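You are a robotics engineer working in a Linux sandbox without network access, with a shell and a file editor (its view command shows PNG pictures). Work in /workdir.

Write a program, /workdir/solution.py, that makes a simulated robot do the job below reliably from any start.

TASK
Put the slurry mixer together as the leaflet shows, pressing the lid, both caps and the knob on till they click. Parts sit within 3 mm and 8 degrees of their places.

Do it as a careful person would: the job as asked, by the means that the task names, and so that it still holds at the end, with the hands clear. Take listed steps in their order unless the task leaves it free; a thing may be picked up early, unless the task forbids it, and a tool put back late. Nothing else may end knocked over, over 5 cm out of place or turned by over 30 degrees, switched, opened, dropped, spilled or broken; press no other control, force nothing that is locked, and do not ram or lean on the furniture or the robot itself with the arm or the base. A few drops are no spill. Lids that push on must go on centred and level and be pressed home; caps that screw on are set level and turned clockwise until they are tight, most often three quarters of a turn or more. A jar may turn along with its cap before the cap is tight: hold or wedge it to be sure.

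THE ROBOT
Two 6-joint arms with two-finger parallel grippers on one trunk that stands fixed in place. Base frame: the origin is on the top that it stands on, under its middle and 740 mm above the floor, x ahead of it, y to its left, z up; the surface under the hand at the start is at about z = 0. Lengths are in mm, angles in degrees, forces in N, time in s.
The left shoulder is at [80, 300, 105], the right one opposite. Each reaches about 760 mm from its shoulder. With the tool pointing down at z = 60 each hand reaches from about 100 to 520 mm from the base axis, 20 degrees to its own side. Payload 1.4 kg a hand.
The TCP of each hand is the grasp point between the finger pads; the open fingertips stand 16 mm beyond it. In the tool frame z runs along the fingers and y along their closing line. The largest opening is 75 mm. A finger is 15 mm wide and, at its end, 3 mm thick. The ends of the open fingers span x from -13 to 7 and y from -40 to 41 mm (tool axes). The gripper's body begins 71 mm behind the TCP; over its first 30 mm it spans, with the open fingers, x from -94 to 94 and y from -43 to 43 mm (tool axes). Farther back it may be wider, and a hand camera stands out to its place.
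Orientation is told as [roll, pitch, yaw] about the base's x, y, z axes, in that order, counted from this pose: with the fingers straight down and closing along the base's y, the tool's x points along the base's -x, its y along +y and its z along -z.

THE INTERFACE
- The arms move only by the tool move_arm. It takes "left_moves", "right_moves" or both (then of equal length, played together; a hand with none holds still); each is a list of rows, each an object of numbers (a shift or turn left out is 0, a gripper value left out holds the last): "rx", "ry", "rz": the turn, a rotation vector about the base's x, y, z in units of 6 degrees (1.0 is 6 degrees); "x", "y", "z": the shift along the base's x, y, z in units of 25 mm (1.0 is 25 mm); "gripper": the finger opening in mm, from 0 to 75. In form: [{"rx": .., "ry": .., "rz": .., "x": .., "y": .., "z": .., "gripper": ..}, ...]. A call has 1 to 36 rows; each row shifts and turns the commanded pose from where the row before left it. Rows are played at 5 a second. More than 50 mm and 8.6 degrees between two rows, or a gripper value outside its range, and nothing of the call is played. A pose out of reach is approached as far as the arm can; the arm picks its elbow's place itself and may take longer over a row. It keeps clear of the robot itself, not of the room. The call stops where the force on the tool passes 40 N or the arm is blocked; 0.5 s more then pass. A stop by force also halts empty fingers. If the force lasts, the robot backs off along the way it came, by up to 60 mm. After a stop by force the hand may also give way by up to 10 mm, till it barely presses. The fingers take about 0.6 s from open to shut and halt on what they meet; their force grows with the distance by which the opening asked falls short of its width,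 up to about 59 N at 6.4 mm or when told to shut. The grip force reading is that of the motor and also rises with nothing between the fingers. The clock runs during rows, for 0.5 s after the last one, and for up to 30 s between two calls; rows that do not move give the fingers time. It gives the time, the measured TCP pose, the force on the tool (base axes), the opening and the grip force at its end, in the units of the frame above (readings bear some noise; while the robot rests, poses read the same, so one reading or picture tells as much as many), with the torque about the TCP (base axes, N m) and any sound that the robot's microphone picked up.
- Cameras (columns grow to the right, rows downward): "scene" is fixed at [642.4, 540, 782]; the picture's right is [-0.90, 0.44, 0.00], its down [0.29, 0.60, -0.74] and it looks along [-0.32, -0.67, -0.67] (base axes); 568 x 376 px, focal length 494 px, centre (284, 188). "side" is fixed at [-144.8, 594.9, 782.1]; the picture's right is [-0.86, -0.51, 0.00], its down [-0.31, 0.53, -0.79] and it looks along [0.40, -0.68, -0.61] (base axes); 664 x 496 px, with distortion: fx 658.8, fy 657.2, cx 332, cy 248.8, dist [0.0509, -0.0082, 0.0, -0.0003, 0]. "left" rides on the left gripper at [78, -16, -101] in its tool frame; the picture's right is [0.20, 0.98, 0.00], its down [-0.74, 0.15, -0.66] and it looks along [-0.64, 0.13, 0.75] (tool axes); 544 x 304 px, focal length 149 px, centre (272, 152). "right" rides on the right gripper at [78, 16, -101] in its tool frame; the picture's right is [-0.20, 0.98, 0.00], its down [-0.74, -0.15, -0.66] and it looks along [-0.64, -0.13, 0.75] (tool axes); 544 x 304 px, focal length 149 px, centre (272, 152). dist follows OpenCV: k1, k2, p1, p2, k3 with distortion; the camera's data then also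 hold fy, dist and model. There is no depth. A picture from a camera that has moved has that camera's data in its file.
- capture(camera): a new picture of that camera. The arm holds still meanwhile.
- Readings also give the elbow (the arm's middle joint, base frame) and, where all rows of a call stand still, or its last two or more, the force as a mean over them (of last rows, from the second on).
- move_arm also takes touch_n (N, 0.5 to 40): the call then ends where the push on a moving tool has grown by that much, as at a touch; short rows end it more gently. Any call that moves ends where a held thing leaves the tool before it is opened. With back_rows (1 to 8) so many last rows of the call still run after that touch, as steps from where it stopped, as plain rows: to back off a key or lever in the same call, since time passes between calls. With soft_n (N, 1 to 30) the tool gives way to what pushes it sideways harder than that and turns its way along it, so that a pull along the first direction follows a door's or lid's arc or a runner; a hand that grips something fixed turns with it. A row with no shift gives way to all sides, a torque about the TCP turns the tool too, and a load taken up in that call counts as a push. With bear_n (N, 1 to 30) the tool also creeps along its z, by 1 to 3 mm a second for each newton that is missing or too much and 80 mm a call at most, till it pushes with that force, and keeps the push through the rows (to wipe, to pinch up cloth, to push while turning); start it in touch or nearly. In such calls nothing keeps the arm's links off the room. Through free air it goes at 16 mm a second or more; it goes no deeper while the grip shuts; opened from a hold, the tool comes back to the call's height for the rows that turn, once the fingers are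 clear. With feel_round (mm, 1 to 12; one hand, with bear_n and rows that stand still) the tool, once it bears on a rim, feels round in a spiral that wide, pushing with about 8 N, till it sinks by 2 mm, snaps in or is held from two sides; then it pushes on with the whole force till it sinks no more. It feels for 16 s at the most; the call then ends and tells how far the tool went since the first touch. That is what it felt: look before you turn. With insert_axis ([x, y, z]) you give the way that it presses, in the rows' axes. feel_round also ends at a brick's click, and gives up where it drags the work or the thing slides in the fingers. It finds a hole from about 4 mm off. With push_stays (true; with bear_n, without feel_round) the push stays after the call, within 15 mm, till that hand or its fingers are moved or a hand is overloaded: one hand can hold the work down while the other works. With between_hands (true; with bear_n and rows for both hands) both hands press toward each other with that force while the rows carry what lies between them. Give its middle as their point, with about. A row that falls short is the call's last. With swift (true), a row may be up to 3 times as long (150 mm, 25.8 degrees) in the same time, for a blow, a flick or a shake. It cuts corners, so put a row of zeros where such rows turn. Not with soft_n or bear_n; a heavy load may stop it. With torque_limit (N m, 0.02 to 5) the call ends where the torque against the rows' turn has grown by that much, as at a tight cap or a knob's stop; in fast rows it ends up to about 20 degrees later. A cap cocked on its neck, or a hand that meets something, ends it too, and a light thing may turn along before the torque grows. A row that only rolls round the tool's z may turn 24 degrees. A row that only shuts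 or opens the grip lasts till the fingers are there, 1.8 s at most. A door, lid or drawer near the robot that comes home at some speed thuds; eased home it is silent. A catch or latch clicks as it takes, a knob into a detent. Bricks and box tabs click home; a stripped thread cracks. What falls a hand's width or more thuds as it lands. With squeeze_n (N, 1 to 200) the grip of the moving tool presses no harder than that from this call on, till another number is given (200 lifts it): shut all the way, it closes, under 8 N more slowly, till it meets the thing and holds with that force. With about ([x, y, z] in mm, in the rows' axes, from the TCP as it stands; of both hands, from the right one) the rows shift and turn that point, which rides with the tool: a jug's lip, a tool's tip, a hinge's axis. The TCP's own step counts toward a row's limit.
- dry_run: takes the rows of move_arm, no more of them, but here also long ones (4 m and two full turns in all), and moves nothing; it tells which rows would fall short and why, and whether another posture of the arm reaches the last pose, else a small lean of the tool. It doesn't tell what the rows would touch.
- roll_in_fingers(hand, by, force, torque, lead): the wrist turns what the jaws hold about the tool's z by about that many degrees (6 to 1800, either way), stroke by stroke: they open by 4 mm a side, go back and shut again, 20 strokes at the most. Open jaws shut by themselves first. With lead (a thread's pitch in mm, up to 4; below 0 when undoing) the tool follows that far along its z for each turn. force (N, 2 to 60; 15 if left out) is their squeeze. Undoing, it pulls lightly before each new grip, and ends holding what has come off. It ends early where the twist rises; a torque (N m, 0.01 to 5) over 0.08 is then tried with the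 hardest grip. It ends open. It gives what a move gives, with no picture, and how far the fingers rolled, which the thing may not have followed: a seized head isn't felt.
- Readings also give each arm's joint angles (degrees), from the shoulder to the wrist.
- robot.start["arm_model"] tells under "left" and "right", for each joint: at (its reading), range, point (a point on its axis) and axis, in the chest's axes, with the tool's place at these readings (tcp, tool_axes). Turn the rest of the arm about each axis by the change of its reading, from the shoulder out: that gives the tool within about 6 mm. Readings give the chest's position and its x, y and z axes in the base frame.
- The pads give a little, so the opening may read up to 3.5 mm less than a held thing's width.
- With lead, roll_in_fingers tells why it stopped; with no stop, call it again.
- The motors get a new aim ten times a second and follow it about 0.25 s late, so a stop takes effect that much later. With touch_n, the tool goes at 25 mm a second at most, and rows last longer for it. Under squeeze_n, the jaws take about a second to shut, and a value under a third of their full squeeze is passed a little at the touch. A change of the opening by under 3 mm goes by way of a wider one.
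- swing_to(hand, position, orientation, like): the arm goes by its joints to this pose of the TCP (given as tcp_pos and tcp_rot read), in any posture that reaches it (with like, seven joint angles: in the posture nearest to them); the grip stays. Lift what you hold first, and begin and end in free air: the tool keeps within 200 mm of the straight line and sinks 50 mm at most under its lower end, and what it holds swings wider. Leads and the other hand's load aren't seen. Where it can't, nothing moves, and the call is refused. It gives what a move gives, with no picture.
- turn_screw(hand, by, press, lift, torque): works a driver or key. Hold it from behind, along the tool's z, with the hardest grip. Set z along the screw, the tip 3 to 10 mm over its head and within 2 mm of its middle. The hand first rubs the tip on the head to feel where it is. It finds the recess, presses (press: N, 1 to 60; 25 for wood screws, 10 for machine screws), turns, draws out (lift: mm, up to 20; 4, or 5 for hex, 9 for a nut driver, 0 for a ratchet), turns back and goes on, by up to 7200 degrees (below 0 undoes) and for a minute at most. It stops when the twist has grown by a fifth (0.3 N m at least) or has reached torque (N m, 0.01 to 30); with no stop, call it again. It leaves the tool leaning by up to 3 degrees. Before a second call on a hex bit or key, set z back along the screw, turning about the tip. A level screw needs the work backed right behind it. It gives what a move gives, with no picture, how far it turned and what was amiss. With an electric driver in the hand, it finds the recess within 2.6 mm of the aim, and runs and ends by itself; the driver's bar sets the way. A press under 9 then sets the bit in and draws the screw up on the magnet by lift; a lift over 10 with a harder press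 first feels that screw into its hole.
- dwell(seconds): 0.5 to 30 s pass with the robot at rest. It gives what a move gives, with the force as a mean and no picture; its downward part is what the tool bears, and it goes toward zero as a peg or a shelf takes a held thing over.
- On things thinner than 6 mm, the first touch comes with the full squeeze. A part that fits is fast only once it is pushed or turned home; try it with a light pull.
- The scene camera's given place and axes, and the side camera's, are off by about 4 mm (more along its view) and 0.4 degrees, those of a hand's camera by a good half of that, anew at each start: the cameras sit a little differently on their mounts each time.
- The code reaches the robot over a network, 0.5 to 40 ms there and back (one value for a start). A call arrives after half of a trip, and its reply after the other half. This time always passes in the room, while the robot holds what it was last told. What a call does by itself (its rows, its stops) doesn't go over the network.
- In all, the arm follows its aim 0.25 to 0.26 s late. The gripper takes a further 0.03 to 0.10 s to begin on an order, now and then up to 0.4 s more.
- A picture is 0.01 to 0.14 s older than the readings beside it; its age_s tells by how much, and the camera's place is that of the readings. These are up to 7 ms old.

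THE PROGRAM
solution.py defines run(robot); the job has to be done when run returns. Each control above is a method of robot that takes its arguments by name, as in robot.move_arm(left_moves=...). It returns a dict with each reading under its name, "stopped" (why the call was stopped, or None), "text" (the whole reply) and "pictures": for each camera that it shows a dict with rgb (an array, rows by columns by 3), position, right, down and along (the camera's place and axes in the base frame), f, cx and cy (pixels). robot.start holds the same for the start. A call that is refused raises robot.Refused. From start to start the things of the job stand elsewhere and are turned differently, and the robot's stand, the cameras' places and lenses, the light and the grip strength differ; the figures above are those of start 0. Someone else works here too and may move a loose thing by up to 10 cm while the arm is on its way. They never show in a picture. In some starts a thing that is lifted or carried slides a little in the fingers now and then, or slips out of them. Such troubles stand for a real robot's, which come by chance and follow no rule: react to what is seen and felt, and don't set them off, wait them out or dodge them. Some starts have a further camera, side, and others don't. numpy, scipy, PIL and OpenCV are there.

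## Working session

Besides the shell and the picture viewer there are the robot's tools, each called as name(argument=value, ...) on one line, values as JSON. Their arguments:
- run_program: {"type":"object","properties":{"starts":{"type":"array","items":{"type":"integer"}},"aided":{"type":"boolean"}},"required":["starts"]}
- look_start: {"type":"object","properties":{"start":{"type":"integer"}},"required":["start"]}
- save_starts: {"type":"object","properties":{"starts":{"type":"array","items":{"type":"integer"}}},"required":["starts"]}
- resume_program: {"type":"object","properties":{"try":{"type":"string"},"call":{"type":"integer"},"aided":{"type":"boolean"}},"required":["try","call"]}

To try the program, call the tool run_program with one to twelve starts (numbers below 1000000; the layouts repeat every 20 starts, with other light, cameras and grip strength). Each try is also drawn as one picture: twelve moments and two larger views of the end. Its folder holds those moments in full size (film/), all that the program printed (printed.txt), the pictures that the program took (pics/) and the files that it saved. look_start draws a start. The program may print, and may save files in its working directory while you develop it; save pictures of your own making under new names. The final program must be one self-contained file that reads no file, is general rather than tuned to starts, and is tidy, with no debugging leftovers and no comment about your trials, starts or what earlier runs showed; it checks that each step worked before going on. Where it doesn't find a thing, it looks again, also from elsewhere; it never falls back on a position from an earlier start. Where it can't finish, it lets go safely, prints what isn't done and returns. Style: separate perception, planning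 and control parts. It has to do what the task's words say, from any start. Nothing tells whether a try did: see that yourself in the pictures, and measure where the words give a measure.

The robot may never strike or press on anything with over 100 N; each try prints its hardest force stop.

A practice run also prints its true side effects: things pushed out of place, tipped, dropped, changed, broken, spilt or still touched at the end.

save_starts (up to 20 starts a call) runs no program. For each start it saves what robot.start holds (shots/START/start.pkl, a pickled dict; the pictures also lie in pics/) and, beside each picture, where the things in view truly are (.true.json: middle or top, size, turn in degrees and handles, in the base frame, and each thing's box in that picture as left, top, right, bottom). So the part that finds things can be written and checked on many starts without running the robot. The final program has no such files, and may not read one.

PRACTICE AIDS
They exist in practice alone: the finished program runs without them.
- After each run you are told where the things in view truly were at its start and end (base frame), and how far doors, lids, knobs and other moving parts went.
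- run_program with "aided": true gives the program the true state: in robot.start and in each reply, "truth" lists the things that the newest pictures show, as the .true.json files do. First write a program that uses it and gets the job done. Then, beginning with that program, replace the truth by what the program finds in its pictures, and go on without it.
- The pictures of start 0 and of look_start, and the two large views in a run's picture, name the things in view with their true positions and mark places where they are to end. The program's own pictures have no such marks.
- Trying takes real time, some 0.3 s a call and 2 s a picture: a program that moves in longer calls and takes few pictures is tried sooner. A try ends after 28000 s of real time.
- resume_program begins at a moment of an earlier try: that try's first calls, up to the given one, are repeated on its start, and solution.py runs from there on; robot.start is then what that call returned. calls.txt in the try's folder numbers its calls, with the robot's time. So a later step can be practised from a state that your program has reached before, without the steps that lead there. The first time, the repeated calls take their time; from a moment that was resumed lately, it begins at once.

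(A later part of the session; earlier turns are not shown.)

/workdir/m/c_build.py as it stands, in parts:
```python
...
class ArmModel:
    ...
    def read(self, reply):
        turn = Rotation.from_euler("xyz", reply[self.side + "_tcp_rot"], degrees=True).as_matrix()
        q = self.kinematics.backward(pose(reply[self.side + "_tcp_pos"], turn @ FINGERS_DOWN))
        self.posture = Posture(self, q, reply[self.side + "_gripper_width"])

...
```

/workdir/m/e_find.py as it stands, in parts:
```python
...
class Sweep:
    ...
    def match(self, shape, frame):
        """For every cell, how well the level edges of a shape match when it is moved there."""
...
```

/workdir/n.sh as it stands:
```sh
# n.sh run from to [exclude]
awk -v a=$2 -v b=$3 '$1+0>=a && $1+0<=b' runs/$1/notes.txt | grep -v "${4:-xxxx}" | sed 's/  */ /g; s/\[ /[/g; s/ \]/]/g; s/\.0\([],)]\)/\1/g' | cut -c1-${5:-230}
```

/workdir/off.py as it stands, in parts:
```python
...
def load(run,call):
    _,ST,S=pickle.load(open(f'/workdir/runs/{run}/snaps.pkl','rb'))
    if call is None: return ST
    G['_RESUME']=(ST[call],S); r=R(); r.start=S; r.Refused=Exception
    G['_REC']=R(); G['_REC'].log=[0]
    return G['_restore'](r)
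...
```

```bash
cd /workdir && cat > sl.py <<'E'
import pickle,glob,re,numpy as np,os
for f in sorted(glob.glob('runs/*/notes.txt')):
    N=open(f).read().split('\n')
    ev=[n for n in N if 'SETBACK' in n and 'left the tool' in n]
    if not ev: continue
    L=pickle.load(open(f.replace('notes.txt','log.pkl'),'rb'))
    for e in ev:
        i=int(e.split()[0])
        g=[n for n in N if re.match(r'\d+ grasp',n) and int(n.split()[0])<=i][-1]
        gi=int([n for n in N if re.match(r'\d+ grip',n) and int(n.split()[0])<=i][-1].split()[0])
        nm=g.split()[2]
        def tr(o): return [(t['centre'],t['yaw'],t['tilt']) for t in o.get('truth',[]) if t['name'].endswith(nm)]
        o=L[i][2]; o0=L[gi][2]
        nxt=next((tr(x[2]) for x in L[i+1:] if x[0]=='capture' and tr(x[2])),None)
        print(f.split('/')[1],nm,'tilt',g.split('tilt')[1].split()[0],'calls after grip',i-gi,'dt %.1f'%(o['time']-o0['time']),'rows',len(L[i][1]['right_moves']),e.split('row ')[1][:2],'tcp',np.round(np.array(o['right_tcp_pos'])-o0['right_tcp_pos']),'open',o0['right_gripper_width'],o['right_gripper_width'],o0['right_finger_force'],tr(o0),nxt)
E
timeout 550 python3 sl.py
```

```text
018_start5 beater tilt 25 calls after grip 1 dt 2.9 rows 16 13 tcp [ 1.  0. 49.] open 16.6 0.0 36.2 [([359.0, -204.0, 43.0], -93.0, 0), ([286.0, -74.0, 15.0], -30.0, 1)] [([359.0, -204.0, 43.0], -93.0, 0), ([284.0, -78.0, 15.0], -32.0, 0)]
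019_start7 lid tilt 25 calls after grip 1 dt 2.4 rows 16 10 tcp [ 1.  1. 39.] open 27.4 0.0 36.5 [([326.0, -285.0, 13.0], -133.0, 0)] [([326.0, -286.0, 13.0], -133.0, 0)]
025_start9 lid tilt 25 calls after grip 1 dt 2.1 rows 16 9  tcp [ 1.  0. 37.] open 27.8 0.0 36.6 [([387.0, -300.0, 13.0], 43.0, 0)] [([390.0, -299.0, 13.0], 42.0, 0)]
026_start9 crank tilt 25 calls after grip 4 dt 7.7 rows 23 10 tcp [-57. -98.  69.] open 4.8 0.0 51.9 [([436.0, -140.0, 12.0], 54.0, 0)] [([432.0, -119.0, 12.0], 68.0, 0)]
027_start7 crank tilt -20 calls after grip 1 dt 2.9 rows 16 12 tcp [ 1. -1. 47.] open 4.8 0.0 53.0 [([145.0, -69.0, 12.0], 56.0, 1)] [([145.0, -63.0, 12.0], 71.0, 0)]
032_start147 shaft tilt 35 calls after grip 1 dt 3.3 rows 16 14 tcp [-0. -1. 50.] open 7.4 0.0 42.0 [([460.0, 0.0, 81.0], -76.0, 1)] [([459.0, -2.0, 81.0], -75.0, 0)]
032_start149 lid tilt 25 calls after grip 4 dt 8.3 rows 24 11 tcp [  1. 116. 166.] open 27.8 0.0 35.9 [([386.0, -301.0, 13.0], -39.0, 0)] [([377.0, -219.0, 13.0], -54.0, 0)]
035_start162 lid tilt 30 calls after grip 1 dt 2.5 rows 16 10 tcp [ 2.  0. 45.] open 27.6 0.0 40.0 [([435.0, -316.0, 13.0], 112.0, 0)] [([438.0, -317.0, 13.0], 110.0, 0)]
035_start175 lid tilt 30 calls after grip 1 dt 3.3 rows 16 15 tcp [ 1. -1. 51.] open 27.7 0.0 36.4 [([405.0, -291.0, 13.0], 10.0, 0)] [([405.0, -291.0, 13.0], 15.0, 0)]
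```

run_program(starts=[165,166,168,170,171,172,173,176,177,179,187,182], aided=true)

```text
start 165: the program ran to its end; ended at 1111 s after 457 calls; force stops 0; side effects: none; picture: runs/036_start165/film.png
truly, at the start (base frame, mm): mixer jug middle [357.0, -224.0, 55.0], turned -94.0 degrees; square shaft middle [473.0, -46.0, 81.0], turned -98.0 degrees; wire beater middle [155.0, -130.0, 15.0], turned -25.0 degrees; beater spacer middle [483.0, -160.0, 6.0], turned -63.0 degrees; wire beater middle [285.0, -73.0, 15.0], turned -29.0 degrees; shaft bush middle [121.0, -448.0, 12.0], turned 140.0 degrees; mixer crank middle [191.0, -380.0, 12.0], turned -10.0 degrees; mixer lid middle [395.0, -384.0, 13.0], turned 169.0 degrees; shaft cap middle [307.0, -322.0, 8.0], turned -89.0 degrees; crank knob middle [381.0, -104.0, 14.0], turned 13.0 degrees; spout cap middle [265.0, -290.0, 8.0], turned 45.0 degrees; skewer rack middle [361.0, 345.0, 94.0], turned -90.0 degrees; broccoli crown middle [386.0, 179.0, 29.0], turned -146.0 degrees; pineapple chunk middle [312.0, 179.0, 18.0], turned -177.0 degrees; steel skewer middle [411.0, 483.0, 90.0], turned -90.0 degrees; broccoli crown middle [386.0, 107.0, 29.0], turned -99.0 degrees
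truly, at the end (base frame, mm): mixer jug middle [357.0, -224.0, 55.0], turned -94.0 degrees; square shaft middle [359.0, -205.0, 83.0], turned -95.0 degrees; wire beater middle [359.0, -205.0, 44.0], turned -91.0 degrees; beater spacer middle [359.0, -205.0, 65.0], turned -3.0 degrees; wire beater middle [359.0, -205.0, 86.0], turned -1.0 degrees; shaft bush middle [359.0, -205.0, 126.0], turned 177.0 degrees; mixer crank middle [357.0, -226.0, 150.0], turned -95.0 degrees; mixer lid middle [359.0, -205.0, 115.0], turned -94.0 degrees; shaft cap middle [359.0, -206.0, 158.0], turned -92.0 degrees; crank knob middle [355.0, -248.0, 159.0], turned 27.0 degrees; spout cap middle [325.0, -202.0, 123.0], turned 71.0 degrees; skewer rack middle [361.0, 345.0, 94.0], turned -90.0 degrees; pineapple chunk middle [312.0, 179.0, 18.0], turned -177.0 degrees; broccoli crown middle [386.0, 179.0, 29.0], turned -146.0 degrees; mushroom cap middle [242.0, 179.0, 21.0], turned 121.0 degrees; steel skewer middle [411.0, 483.0, 90.0], turned -90.0 degrees
The mixer is put together.

start 166: the program ran to its end; ended at 437 s after 156 calls; force stops 2, the hardest at 41 N; side effects: none; picture: runs/036_start166/film.png
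truly, at the start (base frame, mm): mixer jug middle [372.0, -133.0, 55.0], turned -88.0 degrees; square shaft middle [471.0, 53.0, 81.0], turned -80.0 degrees; wire beater middle [251.0, -42.0, 15.0], turned -14.0 degrees; beater spacer middle [470.0, -105.0, 6.0], turned -144.0 degrees; wire beater middle [367.0, 26.0, 15.0], turned -166.0 degrees; shaft bush middle [290.0, -194.0, 12.0], turned -69.0 degrees; mixer crank middle [168.0, -223.0, 12.0], turned 48.0 degrees; mixer lid middle [450.0, -284.0, 13.0], turned -178.0 degrees; shaft cap middle [291.0, -236.0, 8.0], turned -170.0 degrees; crank knob middle [364.0, -306.0, 14.0], turned 34.0 degrees; spout cap middle [246.0, 49.0, 8.0], turned 28.0 degrees; broccoli crown middle [386.0, 279.0, 29.0], turned -146.0 degrees; broccoli crown middle [386.0, 207.0, 29.0], turned -99.0 degrees; pineapple chunk middle [312.0, 279.0, 18.0], turned -177.0 degrees; pineapple chunk middle [313.0, 206.0, 18.0], turned -130.0 degrees; vegetable board middle [314.0, 207.0, 5.0], turned -90.0 degrees
truly, at the end (base frame, mm): mixer jug middle [503.0, -101.0, 55.0], turned -25.0 degrees; square shaft middle [471.0, 53.0, 81.0], turned -80.0 degrees; wire beater middle [251.0, -42.0, 15.0], turned -14.0 degrees; beater spacer middle [477.0, -36.0, 6.0], turned -119.0 degrees; wire beater middle [367.0, 26.0, 15.0], turned -166.0 degrees; shaft bush middle [290.0, -194.0, 12.0], turned -69.0 degrees; mixer crank middle [168.0, -223.0, 12.0], turned 48.0 degrees; mixer lid middle [450.0, -284.0, 13.0], turned -178.0 degrees; shaft cap middle [291.0, -236.0, 8.0], turned -170.0 degrees; crank knob middle [364.0, -306.0, 14.0], turned 34.0 degrees; spout cap middle [246.0, 49.0, 8.0], turned 28.0 degrees; pineapple chunk middle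 [312.0, 279.0, 18.0], turned -177.0 degrees; broccoli crown middle [386.0, 279.0, 29.0], turned -146.0 degrees; mushroom cap middle [242.0, 279.0, 21.0], turned 121.0 degrees; pineapple chunk middle [313.0, 206.0, 18.0], turned -130.0 degrees; broccoli crown middle [386.0, 207.0, 29.0], turned -99.0 degrees
Setback with the spacer: stopped in row 7 (right hand): the arm was blocked (hand on something outside); the commanded pose is now the measured one
Setback with the spacer: something is in the hand's way
Setback with the spacer: something is in the hand's way
Setback with the spacer: stopped in row 15 (right hand): the arm was blocked (hand on something outside); the commanded pose is now the measured one
Setback with the spacer: something is in the hand's way
Setback with the spacer: something is in the hand's way
Setback with the spacer: something is in the hand's way
Setback with the spacer: something is in the hand's way
Setback with the spacer: stopped in row 10 (right hand): the held thing left the tool; the commanded pose is now the measured one
Setback with the spacer: stopped in row 14 (right hand): the force on the tool passed its limit at 41 N (the readings are from after the stop); the commanded pose is now the measured one
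Setback with the spacer: stopped in row 14 (right hand): the arm was blocked (hand on something outside); the commanded pose is now the measured one
Setback with the spacer: stopped in row 13 (right hand): the arm was blocked (hand on something outside); the commanded pose is now the measured one
Setback with the spacer: stopped in row 12 (right hand): the force on the tool passed its limit at 40 N (the readings are from after the stop); the commanded pose is now the measured one
Setback with the spacer: something is in the hand's way
Stopped: the spacer could not be put in its place. Not put on: shaft, beater, spacer, beater, lid, spout cap, bush, crank, shaft cap, knob

start 168: the program ran to its end; ended at 1185 s after 513 calls; force stops 0; side effects: none; picture: runs/036_start168/film.png
truly, at the start (base frame, mm): mixer jug middle [373.0, -123.0, 55.0], turned 75.0 degrees; square shaft middle [467.0, 46.0, 81.0], turned -90.0 degrees; wire beater middle [120.0, 3.0, 15.0], turned 97.0 degrees; beater spacer middle [399.0, 31.0, 6.0], turned -78.0 degrees; wire beater middle [130.0, -106.0, 15.0], turned -17.0 degrees; shaft bush middle [273.0, -140.0, 12.0], turned -56.0 degrees; mixer crank middle [125.0, -196.0, 12.0], turned 40.0 degrees; mixer lid middle [343.0, -288.0, 13.0], turned 95.0 degrees; shaft cap middle [214.0, -136.0, 8.0], turned 180.0 degrees; crank knob middle [239.0, 48.0, 14.0], turned -177.0 degrees; spout cap middle [233.0, -235.0, 8.0], turned -179.0 degrees; broccoli crown middle [386.0, 279.0, 29.0], turned -146.0 degrees; broccoli crown middle [386.0, 207.0, 29.0], turned -99.0 degrees; pineapple chunk middle [312.0, 279.0, 18.0], turned -177.0 degrees; pineapple chunk middle [313.0, 206.0, 18.0], turned -130.0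 degrees; vegetable board middle [314.0, 207.0, 5.0], turned -90.0 degrees
truly, at the end (base frame, mm): mixer jug middle [373.0, -123.0, 55.0], turned 74.0 degrees; wire beater middle [368.0, -141.0, 85.0], turned 74.0 degrees; beater spacer middle [368.0, -142.0, 65.0], turned -105.0 degrees; wire beater middle [368.0, -142.0, 44.0], turned -16.0 degrees; shaft bush middle [369.0, -142.0, 126.0], turned -14.0 degrees; mixer crank middle [374.0, -122.0, 150.0], turned 75.0 degrees; mixer lid middle [368.0, -142.0, 115.0], turned 74.0 degrees; shaft cap middle [369.0, -142.0, 158.0], turned 165.0 degrees; crank knob middle [380.0, -101.0, 160.0], turned 161.0 degrees; spout cap middle [401.0, -151.0, 123.0], turned -179.0 degrees; pineapple chunk middle [312.0, 279.0, 18.0], turned -177.0 degrees; broccoli crown middle [386.0, 279.0, 29.0], turned -146.0 degrees; mushroom cap middle [242.0, 279.0, 21.0], turned 121.0 degrees; pineapple chunk middle [313.0, 206.0, 18.0], turned -130.0 degrees; broccoli crown middle [386.0, 207.0, 29.0], turned -99.0 degrees; mushroom cap middle [242.0, 207.0, 21.0], turned 168.0 degrees
Setback with the shaft: the jug is not where it was
Setback with the shaft: it does not go on
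The mixer is put together.

start 170: the program ran to its end; ended at 907 s after 417 calls; force stops 0; side effects: none; picture: runs/036_start170/film.png
truly, at the start (base frame, mm): mixer jug middle [301.0, -112.0, 55.0], turned -87.0 degrees; square shaft middle [451.0, -9.0, 81.0], turned -70.0 degrees; wire beater middle [110.0, -101.0, 15.0], turned -13.0 degrees; beater spacer middle [388.0, -174.0, 6.0], turned 179.0 degrees; wire beater middle [264.0, 25.0, 15.0], turned 114.0 degrees; shaft bush middle [185.0, -131.0, 12.0], turned 177.0 degrees; mixer crank middle [280.0, -300.0, 12.0], turned 128.0 degrees; mixer lid middle [395.0, -291.0, 13.0], turned -114.0 degrees; shaft cap middle [196.0, -175.0, 8.0], turned 12.0 degrees; crank knob middle [212.0, -231.0, 14.0], turned -120.0 degrees; spout cap middle [219.0, -59.0, 8.0], turned -36.0 degrees; broccoli crown middle [386.0, 279.0, 29.0], turned -146.0 degrees; broccoli crown middle [386.0, 207.0, 29.0], turned -99.0 degrees; pineapple chunk middle [312.0, 279.0, 18.0], turned -177.0 degrees; pineapple chunk middle [313.0, 206.0, 18.0], turned -130.0 degrees; vegetable board middle [314.0, 207.0, 5.0], turned -90.0 degrees
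truly, at the end (base frame, mm): mixer jug middle [302.0, -112.0, 55.0], turned -87.0 degrees; square shaft middle [301.0, -92.0, 83.0], turned -85.0 degrees; wire beater middle [301.0, -93.0, 85.0], turned -86.0 degrees; beater spacer middle [301.0, -92.0, 65.0], turned -176.0 degrees; wire beater middle [301.0, -92.0, 44.0], turned 93.0 degrees; shaft bush middle [301.0, -92.0, 126.0], turned -176.0 degrees; mixer crank middle [302.0, -113.0, 150.0], turned -87.0 degrees; mixer lid middle [301.0, -92.0, 115.0], turned -87.0 degrees; shaft cap middle [301.0, -93.0, 158.0], turned 31.0 degrees; crank knob middle [303.0, -135.0, 159.0], turned -82.0 degrees; spout cap middle [267.0, -94.0, 123.0], turned -28.0 degrees; pineapple chunk middle [312.0, 279.0, 18.0], turned -177.0 degrees; broccoli crown middle [386.0, 279.0, 29.0], turned -146.0 degrees; mushroom cap middle [242.0, 279.0, 21.0], turned 121.0 degrees; pineapple chunk middle [313.0, 206.0, 18.0], turned -130.0 degrees; broccoli crown middle [386.0, 207.0, 29.0], turned -99.0 degrees
The mixer is put together.

start 171: the program ran to its end; ended at 1044 s after 450 calls; force stops 0; side effects: none; picture: runs/036_start171/film.png
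truly, at the start (base frame, mm): mixer jug middle [350.0, -106.0, 55.0], turned 9.0 degrees; square shaft middle [473.0, -27.0, 81.0], turned -102.0 degrees; wire beater middle [220.0, 37.0, 15.0], turned -92.0 degrees; beater spacer middle [458.0, -286.0, 6.0], turned -106.0 degrees; wire beater middle [373.0, 42.0, 15.0], turned -94.0 degrees; shaft bush middle [206.0, -309.0, 12.0], turned 108.0 degrees; mixer crank middle [210.0, -219.0, 12.0], turned -65.0 degrees; mixer lid middle [133.0, -86.0, 13.0], turned 67.0 degrees; shaft cap middle [112.0, -196.0, 8.0], turned 56.0 degrees; crank knob middle [296.0, -229.0, 14.0], turned 49.0 degrees; spout cap middle [158.0, -229.0, 8.0], turned 76.0 degrees; broccoli crown middle [386.0, 279.0, 29.0], turned -146.0 degrees; broccoli crown middle [386.0, 207.0, 29.0], turned -99.0 degrees; pineapple chunk middle [312.0, 279.0, 18.0], turned -177.0 degrees; pineapple chunk middle [313.0, 206.0, 18.0], turned -130.0 degrees; vegetable board middle [314.0, 207.0, 5.0], turned -90.0 degrees
truly, at the end (base frame, mm): mixer jug middle [350.0, -106.0, 55.0], turned 9.0 degrees; square shaft middle [331.0, -108.0, 83.0], turned -80.0 degrees; wire beater middle [331.0, -108.0, 86.0], turned -79.0 degrees; beater spacer middle [331.0, -108.0, 65.0], turned -76.0 degrees; wire beater middle [331.0, -108.0, 44.0], turned -81.0 degrees; shaft bush middle [331.0, -109.0, 126.0], turned 98.0 degrees; mixer crank middle [351.0, -105.0, 150.0], turned 8.0 degrees; mixer lid middle [331.0, -109.0, 115.0], turned 7.0 degrees; shaft cap middle [331.0, -108.0, 158.0], turned -44.0 degrees; crank knob middle [373.0, -101.0, 159.0], turned 57.0 degrees; spout cap middle [335.0, -143.0, 123.0], turned -13.0 degrees; pineapple chunk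 middle [312.0, 279.0, 18.0], turned -177.0 degrees; broccoli crown middle [386.0, 279.0, 29.0], turned -146.0 degrees; mushroom cap middle [242.0, 279.0, 21.0], turned 121.0 degrees; pineapple chunk middle [313.0, 206.0, 18.0], turned -130.0 degrees; broccoli crown middle [386.0, 207.0, 29.0], turned -99.0 degrees
Setback with the shaft cap: the right arm fell short
The mixer is put together.

start 172: the program ran to its end; ended at 1141 s after 459 calls; force stops 0; side effects: none; picture: runs/036_start172/film.png
truly, at the start (base frame, mm): mixer jug middle [302.0, -146.0, 55.0], turned -76.0 degrees; square shaft middle [483.0, 31.0, 81.0], turned -88.0 degrees; wire beater middle [235.0, 17.0, 15.0], turned -176.0 degrees; beater spacer middle [151.0, -250.0, 6.0], turned -3.0 degrees; wire beater middle [384.0, -3.0, 15.0], turned 171.0 degrees; shaft bush middle [445.0, -143.0, 12.0], turned 159.0 degrees; mixer crank middle [139.0, -186.0, 12.0], turned 30.0 degrees; mixer lid middle [280.0, -308.0, 13.0], turned -178.0 degrees; shaft cap middle [449.0, -284.0, 8.0], turned 108.0 degrees; crank knob middle [141.0, 57.0, 14.0], turned 41.0 degrees; spout cap middle [202.0, -222.0, 8.0], turned 36.0 degrees; broccoli crown middle [386.0, 279.0, 29.0], turned -146.0 degrees; broccoli crown middle [386.0, 207.0, 29.0], turned -99.0 degrees; pineapple chunk middle [312.0, 279.0, 18.0], turned -177.0 degrees; pineapple chunk middle [313.0, 206.0, 18.0], turned -130.0 degrees; vegetable board middle [314.0, 207.0, 5.0], turned -90.0 degrees
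truly, at the end (base frame, mm): mixer jug middle [302.0, -146.0, 55.0], turned -75.0 degrees; square shaft middle [297.0, -127.0, 83.0], turned -74.0 degrees; wire beater middle [296.0, -126.0, 44.0], turned -164.0 degrees; beater spacer middle [297.0, -127.0, 65.0], turned -164.0 degrees; wire beater middle [297.0, -126.0, 85.0], turned -166.0 degrees; shaft bush middle [297.0, -127.0, 126.0], turned 108.0 degrees; mixer crank middle [303.0, -146.0, 150.0], turned -75.0 degrees; mixer lid middle [297.0, -127.0, 115.0], turned -75.0 degrees; shaft cap middle [297.0, -127.0, 158.0], turned 144.0 degrees; crank knob middle [308.0, -168.0, 159.0], turned -8.0 degrees; spout cap middle [264.0, -135.0, 123.0], turned 75.0 degrees; pineapple chunk middle [312.0, 279.0, 18.0], turned -177.0 degrees; broccoli crown middle [386.0, 279.0, 29.0], turned -146.0 degrees; mushroom cap middle [242.0, 279.0, 21.0], turned 121.0 degrees; pineapple chunk middle [313.0, 206.0, 18.0], turned -130.0 degrees; broccoli crown middle [386.0, 207.0, 29.0], turned -99.0 degrees
The mixer is put together.

start 173: the program ran to its end; ended at 1249 s after 518 calls; force stops 0; side effects: none; picture: runs/036_start173/film.png
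truly, at the start (base frame, mm): mixer jug middle [337.0, -138.0, 55.0], turned -90.0 degrees; square shaft middle [466.0, 32.0, 81.0], turned -93.0 degrees; wire beater middle [262.0, 11.0, 15.0], turned -99.0 degrees; beater spacer middle [220.0, -194.0, 6.0], turned 60.0 degrees; wire beater middle [373.0, 6.0, 15.0], turned -77.0 degrees; shaft bush middle [188.0, 41.0, 12.0], turned 171.0 degrees; mixer crank middle [303.0, -261.0, 12.0], turned 114.0 degrees; mixer lid middle [458.0, -259.0, 13.0], turned -98.0 degrees; shaft cap middle [432.0, -123.0, 8.0], turned -46.0 degrees; crank knob middle [204.0, -104.0, 14.0], turned 52.0 degrees; spout cap middle [157.0, -64.0, 8.0], turned 36.0 degrees; broccoli crown middle [386.0, 279.0, 29.0], turned -146.0 degrees; broccoli crown middle [386.0, 207.0, 29.0], turned -99.0 degrees; pineapple chunk middle [312.0, 279.0, 18.0], turned -177.0 degrees; pineapple chunk middle [313.0, 206.0, 18.0], turned -130.0 degrees; vegetable board middle [314.0, 207.0, 5.0], turned -90.0 degrees
truly, at the end (base frame, mm): mixer jug middle [337.0, -138.0, 55.0], turned -90.0 degrees; square shaft middle [337.0, -119.0, 83.0], turned -90.0 degrees; wire beater middle [337.0, -119.0, 44.0], turned -87.0 degrees; beater spacer middle [337.0, -119.0, 65.0], turned 92.0 degrees; wire beater middle [337.0, -119.0, 86.0], turned -88.0 degrees; shaft bush middle [337.0, -119.0, 126.0], turned 92.0 degrees; mixer crank middle [336.0, -140.0, 150.0], turned -90.0 degrees; mixer lid middle [337.0, -118.0, 115.0], turned -89.0 degrees; shaft cap middle [336.0, -119.0, 158.0], turned -128.0 degrees; crank knob middle [336.0, -162.0, 159.0], turned 20.0 degrees; spout cap middle [303.0, -119.0, 123.0], turned -1.0 degrees; pineapple chunk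 middle [312.0, 279.0, 18.0], turned -177.0 degrees; broccoli crown middle [386.0, 279.0, 29.0], turned -146.0 degrees; mushroom cap middle [242.0, 279.0, 21.0], turned 121.0 degrees; pineapple chunk middle [313.0, 206.0, 18.0], turned -130.0 degrees; broccoli crown middle [386.0, 207.0, 29.0], turned -99.0 degrees
Setback with the shaft: the jug is not where it was
Setback with the shaft: the jug is not where it was
The mixer is put together.

start 176: the program ran to its end; ended at 1193 s after 471 calls; force stops 0; side effects: none; picture: runs/036_start176/film.png
truly, at the start (base frame, mm): mixer jug middle [432.0, -129.0, 55.0], turned -116.0 degrees; square shaft middle [468.0, 3.0, 81.0], turned -91.0 degrees; wire beater middle [136.0, 27.0, 15.0], turned 104.0 degrees; beater spacer middle [327.0, -122.0, 6.0], turned -175.0 degrees; wire beater middle [304.0, 31.0, 15.0], turned -43.0 degrees; shaft bush middle [201.0, -279.0, 12.0], turned 180.0 degrees; mixer crank middle [264.0, -314.0, 12.0], turned 101.0 degrees; mixer lid middle [102.0, -136.0, 13.0], turned -114.0 degrees; shaft cap middle [373.0, -291.0, 8.0], turned -23.0 degrees; crank knob middle [228.0, -83.0, 14.0], turned -164.0 degrees; spout cap middle [213.0, -146.0, 8.0], turned -148.0 degrees; broccoli crown middle [386.0, 279.0, 29.0], turned -146.0 degrees; broccoli crown middle [386.0, 207.0, 29.0], turned -99.0 degrees; pineapple chunk middle [312.0, 279.0, 18.0], turned -177.0 degrees; pineapple chunk middle [313.0, 206.0, 18.0], turned -130.0 degrees; vegetable board middle [314.0, 207.0, 5.0], turned -90.0 degrees
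truly, at the end (base frame, mm): mixer jug middle [432.0, -129.0, 55.0], turned -116.0 degrees; square shaft middle [441.0, -111.0, 83.0], turned -27.0 degrees; wire beater middle [441.0, -110.0, 85.0], turned 62.0 degrees; beater spacer middle [441.0, -111.0, 65.0], turned 152.0 degrees; wire beater middle [441.0, -111.0, 43.0], turned -27.0 degrees; shaft bush middle [441.0, -111.0, 126.0], turned -114.0 degrees; mixer crank middle [433.0, -129.0, 150.0], turned -117.0 degrees; mixer lid middle [441.0, -111.0, 115.0], turned -116.0 degrees; shaft cap middle [441.0, -111.0, 158.0], turned -6.0 degrees; crank knob middle [422.0, -150.0, 160.0], turned 163.0 degrees; spout cap middle [410.0, -96.0, 123.0], turned -177.0 degrees; pineapple chunk middle [312.0, 279.0, 18.0], turned -177.0 degrees; broccoli crown middle [386.0, 279.0, 29.0], turned -146.0 degrees; mushroom cap middle [242.0, 279.0, 21.0], turned 121.0 degrees; pineapple chunk middle [313.0, 206.0, 18.0], turned -130.0 degrees; mushroom cap middle [242.0, 207.0, 21.0], turned 168.0 degrees
The mixer is put together.

start 177: the program ran to its end; ended at 923 s after 423 calls; force stops 0; side effects: none; picture: runs/036_start177/film.png
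truly, at the start (base frame, mm): mixer jug middle [346.0, -116.0, 55.0], turned -89.0 degrees; square shaft middle [427.0, 11.0, 81.0], turned -94.0 degrees; wire beater middle [167.0, -36.0, 15.0], turned 23.0 degrees; beater spacer middle [455.0, -60.0, 6.0], turned -36.0 degrees; wire beater middle [298.0, 34.0, 15.0], turned -102.0 degrees; shaft bush middle [475.0, -111.0, 12.0], turned -12.0 degrees; mixer crank middle [251.0, -306.0, 12.0], turned 12.0 degrees; mixer lid middle [459.0, -285.0, 13.0], turned 170.0 degrees; shaft cap middle [164.0, -155.0, 8.0], turned -39.0 degrees; crank knob middle [244.0, -219.0, 14.0], turned -76.0 degrees; spout cap middle [216.0, -157.0, 8.0], turned -98.0 degrees; broccoli crown middle [386.0, 279.0, 29.0], turned -146.0 degrees; broccoli crown middle [386.0, 207.0, 29.0], turned -99.0 degrees; pineapple chunk middle [312.0, 279.0, 18.0], turned -177.0 degrees; pineapple chunk middle [313.0, 206.0, 18.0], turned -130.0 degrees; vegetable board middle [314.0, 207.0, 5.0], turned -90.0 degrees
truly, at the end (base frame, mm): mixer jug middle [346.0, -116.0, 55.0], turned -89.0 degrees; square shaft middle [346.0, -96.0, 83.0], turned 180.0 degrees; wire beater middle [346.0, -96.0, 44.0], turned 2.0 degrees; beater spacer middle [345.0, -96.0, 65.0], turned -89.0 degrees; wire beater middle [346.0, -96.0, 86.0], turned -88.0 degrees; shaft bush middle [346.0, -97.0, 126.0], turned -1.0 degrees; mixer crank middle [345.0, -117.0, 150.0], turned -90.0 degrees; mixer lid middle [346.0, -96.0, 115.0], turned -89.0 degrees; shaft cap middle [345.0, -97.0, 158.0], turned -31.0 degrees; crank knob middle [344.0, -140.0, 159.0], turned -50.0 degrees; spout cap middle [312.0, -96.0, 123.0], turned -90.0 degrees; pineapple chunk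 middle [312.0, 279.0, 18.0], turned -177.0 degrees; broccoli crown middle [386.0, 279.0, 29.0], turned -146.0 degrees; mushroom cap middle [242.0, 279.0, 21.0], turned 121.0 degrees; pineapple chunk middle [313.0, 206.0, 18.0], turned -130.0 degrees; broccoli crown middle [386.0, 207.0, 29.0], turned -99.0 degrees
The mixer is put together.

start 179: the program ran to its end; ended at 66 s after 27 calls; force stops 0; side effects: none; picture: runs/036_start179/film.png
truly, at the start (base frame, mm): mixer jug middle [354.0, -115.0, 55.0], turned -86.0 degrees; square shaft middle [461.0, 1.0, 81.0], turned -83.0 degrees; wire beater middle [226.0, -66.0, 15.0], turned -28.0 degrees; beater spacer middle [225.0, -167.0, 6.0], turned -126.0 degrees; wire beater middle [356.0, 18.0, 15.0], turned -74.0 degrees; shaft bush middle [484.0, -188.0, 12.0], turned -157.0 degrees; mixer crank middle [128.0, -48.0, 12.0], turned -164.0 degrees; mixer lid middle [315.0, -268.0, 13.0], turned 97.0 degrees; shaft cap middle [489.0, -240.0, 8.0], turned 78.0 degrees; crank knob middle [116.0, -2.0, 14.0], turned 173.0 degrees; spout cap middle [175.0, -160.0, 8.0], turned -110.0 degrees; broccoli crown middle [386.0, 279.0, 29.0], turned -146.0 degrees; broccoli crown middle [386.0, 207.0, 29.0], turned -99.0 degrees; pineapple chunk middle [312.0, 279.0, 18.0], turned -177.0 degrees; pineapple chunk middle [313.0, 206.0, 18.0], turned -130.0 degrees; vegetable board middle [314.0, 207.0, 5.0], turned -90.0 degrees
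truly, at the end (base frame, mm): mixer jug middle [354.0, -115.0, 55.0], turned -86.0 degrees; square shaft middle [461.0, 1.0, 81.0], turned -83.0 degrees; wire beater middle [226.0, -66.0, 15.0], turned -28.0 degrees; beater spacer middle [225.0, -167.0, 6.0], turned -126.0 degrees; wire beater middle [356.0, 18.0, 15.0], turned -74.0 degrees; shaft bush middle [484.0, -188.0, 12.0], turned -157.0 degrees; mixer crank middle [128.0, -48.0, 12.0], turned -164.0 degrees; mixer lid middle [315.0, -268.0, 13.0], turned 97.0 degrees; shaft cap middle [489.0, -240.0, 8.0], turned 78.0 degrees; crank knob middle [116.0, -2.0, 14.0], turned 173.0 degrees; spout cap middle [175.0, -160.0, 8.0], turned -110.0 degrees; pineapple chunk middle [312.0, 279.0, 18.0], turned -177.0 degrees; broccoli crown middle [386.0, 279.0, 29.0], turned -146.0 degrees; mushroom cap middle [242.0, 279.0, 21.0], turned 121.0 degrees; pineapple chunk middle [313.0, 206.0, 18.0], turned -130.0 degrees; broccoli crown middle [386.0, 207.0, 29.0], turned -99.0 degrees
Stopped: the right arm fell short. Not put on: shaft, beater, spacer, beater, lid, spout cap, bush, crank, shaft cap, knob
CRASH StopIteration()

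start 187: the program ran to its end; ended at 1073 s after 449 calls; force stops 0; side effects: none; picture: runs/036_start187/film.png
truly, at the start (base frame, mm): mixer jug middle [348.0, -127.0, 55.0], turned -160.0 degrees; square shaft middle [461.0, -2.0, 81.0], turned -67.0 degrees; wire beater middle [187.0, 29.0, 15.0], turned 172.0 degrees; beater spacer middle [205.0, -310.0, 6.0], turned 176.0 degrees; wire beater middle [324.0, 19.0, 15.0], turned 61.0 degrees; shaft bush middle [154.0, -318.0, 12.0], turned 97.0 degrees; mixer crank middle [146.0, -69.0, 12.0], turned 56.0 degrees; mixer lid middle [326.0, -287.0, 13.0], turned -132.0 degrees; shaft cap middle [214.0, -94.0, 8.0], turned -87.0 degrees; crank knob middle [181.0, -144.0, 14.0], turned -143.0 degrees; spout cap middle [80.0, -181.0, 8.0], turned 8.0 degrees; broccoli crown middle [386.0, 279.0, 29.0], turned -146.0 degrees; broccoli crown middle [386.0, 207.0, 29.0], turned -99.0 degrees; pineapple chunk middle [312.0, 279.0, 18.0], turned -177.0 degrees; pineapple chunk middle [313.0, 206.0, 18.0], turned -130.0 degrees; vegetable board middle [314.0, 207.0, 5.0], turned -90.0 degrees
truly, at the end (base frame, mm): mixer jug middle [348.0, -127.0, 55.0], turned -160.0 degrees; square shaft middle [367.0, -120.0, 83.0], turned -69.0 degrees; wire beater middle [367.0, -120.0, 43.0], turned 111.0 degrees; beater spacer middle [367.0, -120.0, 65.0], turned -69.0 degrees; wire beater middle [367.0, -119.0, 85.0], turned 111.0 degrees; shaft bush middle [367.0, -120.0, 126.0], turned -69.0 degrees; mixer crank middle [349.0, -126.0, 150.0], turned -160.0 degrees; mixer lid middle [366.0, -120.0, 115.0], turned -159.0 degrees; shaft cap middle [367.0, -120.0, 158.0], turned -111.0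 degrees; crank knob middle [328.0, -134.0, 160.0], turned -146.0 degrees; spout cap middle [354.0, -88.0, 123.0], turned 101.0 degrees; pineapple chunk middle [312.0, 279.0, 18.0], turned -177.0 degrees; broccoli crown middle [386.0, 279.0, 29.0], turned -146.0 degrees; mushroom cap middle [242.0, 279.0, 21.0], turned 121.0 degrees; pineapple chunk middle [313.0, 206.0, 18.0], turned -130.0 degrees; broccoli crown middle [386.0, 207.0, 29.0], turned -99.0 degrees
The mixer is put together.

start 182: the program ran to its end; ended at 644 s after 249 calls; force stops 0; side effects: none; picture: runs/036_start182/film.png
truly, at the start (base frame, mm): mixer jug middle [439.0, -149.0, 55.0], turned 114.0 degrees; square shaft middle [471.0, -11.0, 81.0], turned -67.0 degrees; wire beater middle [191.0, -73.0, 15.0], turned -79.0 degrees; beater spacer middle [125.0, -242.0, 6.0], turned 92.0 degrees; wire beater middle [364.0, 13.0, 15.0], turned -58.0 degrees; shaft bush middle [311.0, -111.0, 12.0], turned -148.0 degrees; mixer crank middle [311.0, -290.0, 12.0], turned -89.0 degrees; mixer lid middle [435.0, -316.0, 13.0], turned 112.0 degrees; shaft cap middle [248.0, -147.0, 8.0], turned -37.0 degrees; crank knob middle [168.0, -225.0, 14.0], turned 119.0 degrees; spout cap middle [266.0, 42.0, 8.0], turned -59.0 degrees; broccoli crown middle [386.0, 279.0, 29.0], turned -146.0 degrees; broccoli crown middle [386.0, 207.0, 29.0], turned -99.0 degrees; pineapple chunk middle [312.0, 279.0, 18.0], turned -177.0 degrees; pineapple chunk middle [313.0, 206.0, 18.0], turned -130.0 degrees; vegetable board middle [314.0, 207.0, 5.0], turned -90.0 degrees
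truly, at the end (base frame, mm): mixer jug middle [440.0, -149.0, 55.0], turned 114.0 degrees; square shaft middle [448.0, -167.0, 83.0], turned -67.0 degrees; wire beater middle [447.0, -167.0, 43.0], turned -157.0 degrees; beater spacer middle [125.0, -242.0, 6.0], turned 92.0 degrees; wire beater middle [364.0, 13.0, 15.0], turned -58.0 degrees; shaft bush middle [311.0, -111.0, 12.0], turned -148.0 degrees; mixer crank middle [311.0, -290.0, 12.0], turned -89.0 degrees; mixer lid middle [435.0, -316.0, 13.0], turned 112.0 degrees; shaft cap middle [248.0, -147.0, 8.0], turned -37.0 degrees; crank knob middle [168.0, -225.0, 14.0], turned 119.0 degrees; spout cap middle [266.0, 42.0, 8.0], turned -59.0 degrees; pineapple chunk middle [312.0, 279.0, 18.0], turned -177.0 degrees; broccoli crown middle [386.0, 279.0, 29.0], turned -146.0 degrees; mushroom cap middle [242.0, 279.0, 21.0], turned 121.0 degrees; pineapple chunk middle [313.0, 206.0, 18.0], turned -130.0 degrees; broccoli crown middle [386.0, 207.0, 29.0], turned -99.0 degrees
Setback with the beater: it is not on its seat
Stopped: not found: beater. Not put on: beater, spacer, beater, lid, spout cap, bush, crank, shaft cap, knob
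```

```bash
cd /workdir; sh n.sh 036_start166 0 75 "leaflet\|find" 200 | head -60; echo; cat runs/036_start179/notes.txt | cut -c1-400; grep -h "TEXT" runs/036_start171/notes.txt | grep -v heard | cut -c1-400
```

```text
44 SAVE 0 cpu 70
44 grasp spacer 21.23 False tilt 5 [24. 47. 61. 66. 90. 18.] [43. 3. 126. 52. 83. -101.]
46 RESYNC right [-0.39 2.24 2.84 3.35 1.18 -0.7] [24. 47. 43. 76. 88. 19.]
48 drift [-4. 4.2 -4. -0.8 -1.2 -0.]
48 confirm spacer 0.55 [0.9 0.41 -0. 0. 0. 0.64]
49 RESYNC right [1.06 3.14 5.55 7.34 -6.62 3.26] [23. 46. 50. 64. 97. 14.]
50 TEXT stops so far: 1 stopped in row 7 (right hand): the arm was blocked (hand on something outside); the commanded pose is now the measured one
50 SETBACK stopped in row 7 (right hand): the arm was blocked (hand on something outside); the commanded pose is now the measured one
51 TEXT stops so far: 1
52 TEXT stops so far: 1
52 RESYNC right [0.03 -0.36 -1.9 0.37 -0.14 -0.05] [22. 49. 42. 70. 98. 13.]
53 TEXT stops so far: 1
53 grasp spacer 20.96 False tilt 5 [24. 49. 60. 67. 90. 18.] [43. 3. 127. 49. 84. -101.]
55 TEXT stops so far: 1
56 drift [-0.7 -0.6 -0.3 0.1 -0.2 -0.]
56 confirm spacer 0.76 [1.58 0.14 -0. -0. 0. -0.01]
57 TEXT stops so far: 1
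57 RESYNC right [-0.15 1.81 1.38 -3.92 -0.08 -0.27] [24. 48. 52. 75. 90. 18.]
58 TEXT stops so far: 1
58 down [-7.59 -2.52 19.32 -0.45 0.72 -0.13]
58 SETBACK something is in the hand's way
59 TEXT stops so far: 1
60 TEXT stops so far: 1
60 RESYNC right [-0.01 -1.68 -2.55 2.42 -0.04 -0.04] [24. 52. 44. 82. 89. 18.]
61 TEXT stops so far: 1
61 grasp spacer 20.63 False tilt 5 [24. 49. 58. 67. 90. 18.] [43. 2. 126. 52. 83. -101.]
63 TEXT stops so far: 1
64 drift [-0.8 -0.3 -0.1 0.1 -0.1 0.]
64 confirm spacer 0.79 [0.13 0.32 0. -0. -0. -0.38]
65 TEXT stops so far: 1
65 RESYNC right [0.04 2.33 1.37 -2.14 0.15 -0.01] [24. 47. 53. 73. 89. 18.]
66 TEXT stops so far: 1
66 down [-4.35 -0.42 19.54 0.17 -0.33 0.12]
66 SETBACK something is in the hand's way
67 TEXT stops so far: 1
68 TEXT stops so far: 1
68 RESYNC right [-0.06 -1.13 -3.37 3.36 0.06 0.01] [24. 51. 42. 82. 89. 18.]
69 TEXT stops so far: 1
69 grasp spacer 20.20 False tilt 5 [27. 49. 58. 68. 85. -31.] [46. 6. 122. 51. 83. -90.]
71 TEXT stops so far: 1
71 RESYNC right [0.44 -0.15 4.02 -2.72 1.28 0.06] [26. 50. 42. 82. 84. -31.]
72 TEXT stops so far: 1
73 drift [-1.1 -0.1 -3.1 0.7 0.5 0.]
73 confirm spacer 0.43 [0.52 0.2 0. 0. 0. 0.24]
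74 TEXT stops so far: 1
74 RESYNC right [-0.38 2.57 4.88 -2.27 -2.35 0.42] [27. 46. 51. 73. 87. -32.]
75 TEXT stops so far: 2 stopped in row 15 (right hand): the arm was blocked (hand on something outside); the commanded pose is now the measured one
75 SETBACK stopped in row 15 (right hand): the arm was blocked (hand on something outside); the commanded pose is now the measured one

24 RESYNC right [ 0.02 -0.86  0.61  4.17 -0.02 -0.06] [  5.  34.  40.  80.  85. -90.]
27 TEXT right hand out of reach, approached as far as the arm can: row 11 (row 11: joint 4 at its end (1 is at the shoulder); short by 11.0 mm and 3.0 degrees)
27 CRASH Traceback (most recent call last):
  File "solution.py", line 2229, in run
    try: _run(_REC)
         ~~~~^^^^^^
  File "solution.py", line 2160, in run
    job.clear_away()
    ~~~~~~~~~~~~~~^^
  File "solution.py", line 2147, in clear_away
    self.withdraw()
    ~~~~~~~~~~~~~^^
  File "solution.py", line 1744, in withdraw
    for tall, within in ((scene.the(SHAFT), 25), (scene.the(JUG), 60)):
                          ~~~~~~~~~^^^^^^^
  File "solution.py", line 1052, in the
    return next(thing for thing in self.things if thing.kind is kind)
StopIteration

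27 END cpu 1
350 TEXT right hand out of reach, approached as far as the arm can: row 7 (row 7: the arm would meet the robot's body; short by 5.0 mm and 1.0 degrees)
```

```bash
cd /workdir && grep -n "sits\|SETBACK\|refind\|confirm beater" runs/036_start182/notes.txt | sed 's/  */ /g' | cut -c1-220 | head -20; cat sn.py
```

```text
63:84 sits shaft 0.38 [0.38 0.38 0.36 0.33 0.33 0.34 0.32 0.31] 0.34
68:89 confirm beater 0.72 [ 0.05 0.01 0. 0. 0. -0.19]
71:91 confirm beater 0.68 [ 0.03 0.03 0. -0. 0. 0.04]
102:118 sits beater 0.26 [0.07 0.06 0.05 0.04 0.03 0.03 0.04 0.05] 0.06
106:122 sits beater 0.28 [0.07 0.06 0.05 0.04 0.04 0.03 0.03 0.03] 0.04
110:126 sits beater 0.31 [0.08 0.07 0.04 0.04 0.04 0.03 0.02 0.03] 0.04
114:130 sits beater 0.23 [0.06 0.05 0.04 0.03 0.03 0.02 0.02 0.04] 0.04
115:130 SETBACK it is not on its seat
120:163 confirm beater 0.56 [-0.11 0.38 -0. 0. 0. -0.31]
127:163 refind beater 0.13 (array([ 112.15, -369.89, -0. ]), 0) [([447.0, -167.0, 43.0], -157.0, 0, [28.0, 59.0]), ([364.0, 13.0, 15.0], -58.0, 0, [0.0, 30.0])]
132:204 confirm beater 0.58 [ 0.49 -1.19 0. 0. 0. -0. ]
139:204 refind beater 0.13 (array([ 109.05, -257.28, 0. ]), 0) [([447.0, -167.0, 43.0], -157.0, 0, [28.0, 59.0]), ([364.0, 13.0, 15.0], -58.0, 0, [0.0, 30.0])]
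148:249 confirm beater 0.61 [-0.35 1.11 -0. 0. -0. 0.28]
155:249 refind beater 0.11 (array([ 111.49, -268.85, -0. ]), 0) [([447.0, -167.0, 43.0], -157.0, 0, [28.0, 59.0]), ([364.0, 13.0, 15.0], -58.0, 0, [0.0, 30.0])]
# sn.py run from to [radius scale cols]
from mont import *
import pickle
run=sys.argv[1];L=pickle.load(open(run+'/log.pkl','rb'));SN=pickle.load(open(run+'/snaps.pkl','rb'))[0]
sel=eval(sys.argv[2]);r,s,cols=(list(map(int,sys.argv[3:]))+[50,4,4][len(sys.argv)-3:])[:3]
ims=[];lab=[]
for n,c,P in SN:
    if not (sel[0]<=n<=sel[1] if isinstance(sel,tuple) else n in sel): continue
    p=list(L[n][2]['pictures'].values())[0]['rgb']
    im=cv2.resize((255*(np.asarray(p)[...,::-1]/255)**.8).astype('u1'),None,fx=s,fy=s,interpolation=cv2.INTER_CUBIC)
    for k,U in enumerate(P):
        for u in U: cv2.circle(im,tuple(((u+.5)*s-.5).round().astype(int).tolist()),1 if s>2 else 0,[(0,0,255),(0,255,0),(255,0,255),(0,255,255)][k%4],-1)
    if r:
        u=np.clip(c,r,np.array([544,304])-r);x,y=((u-r)*s).astype(int);im=im[y:y+2*r*s,x:x+2*r*s]
    ims.append(im);lab.append(n)
mont(ims,'v/a.png',cols,1,lab)
```

```bash
cd /workdir && grep "find\|leaflet" runs/036_start166/notes.txt | sed 's/  */ /g' | cut -c1-160; python3 sn.py runs/036_start182 "[117,118,121,125,129]" 70 2 5; cp v/a.png v/b.png; python3 sn.py runs/036_start166 "[48,56]" 0 1 2; python3 - <<'E'
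import cv2,numpy as np
a=cv2.imread('v/a.png');b=cv2.imread('v/b.png');w=max(a.shape[1],b.shape[1])
cv2.imwrite('v/a.png',np.vstack([np.pad(x,((0,0),(0,w-x.shape[1]),(0,0))) for x in (a,b)]))
E
```

```text
44 find lid 0.60 [ 450.27 -287.21 -0. ]
44 find knob 0.73 [ 363.38 -307.83 -0. ]
44 find spout cap 0.78 [251.29 47.88 -0. ]
44 find spacer 0.58 [ 471.88 -109.01 -0. ]
44 find beater 0.60 [254. -41.43 -0. ]
44 find beater 0.59 [370.86 23.09 -0. ]
44 find shaft stand 0.71 [476.21 49.31 -0. ]
44 find jug 0.49 [ 373.34 -115.54 0. ]
44 find shaft cap 0.80 [ 291.44 -238.5 0. ]
44 find bush 0.63 [ 290.8 -195.33 -0. ]
44 find crank 0.44 [ 154.44 -237.94 -0. ]
44 leaflet 516.08 [ 42 44 47 52 59 67 79 94 109 108 92 76 65 55 48 43 38 35 32 30 28 26]
```

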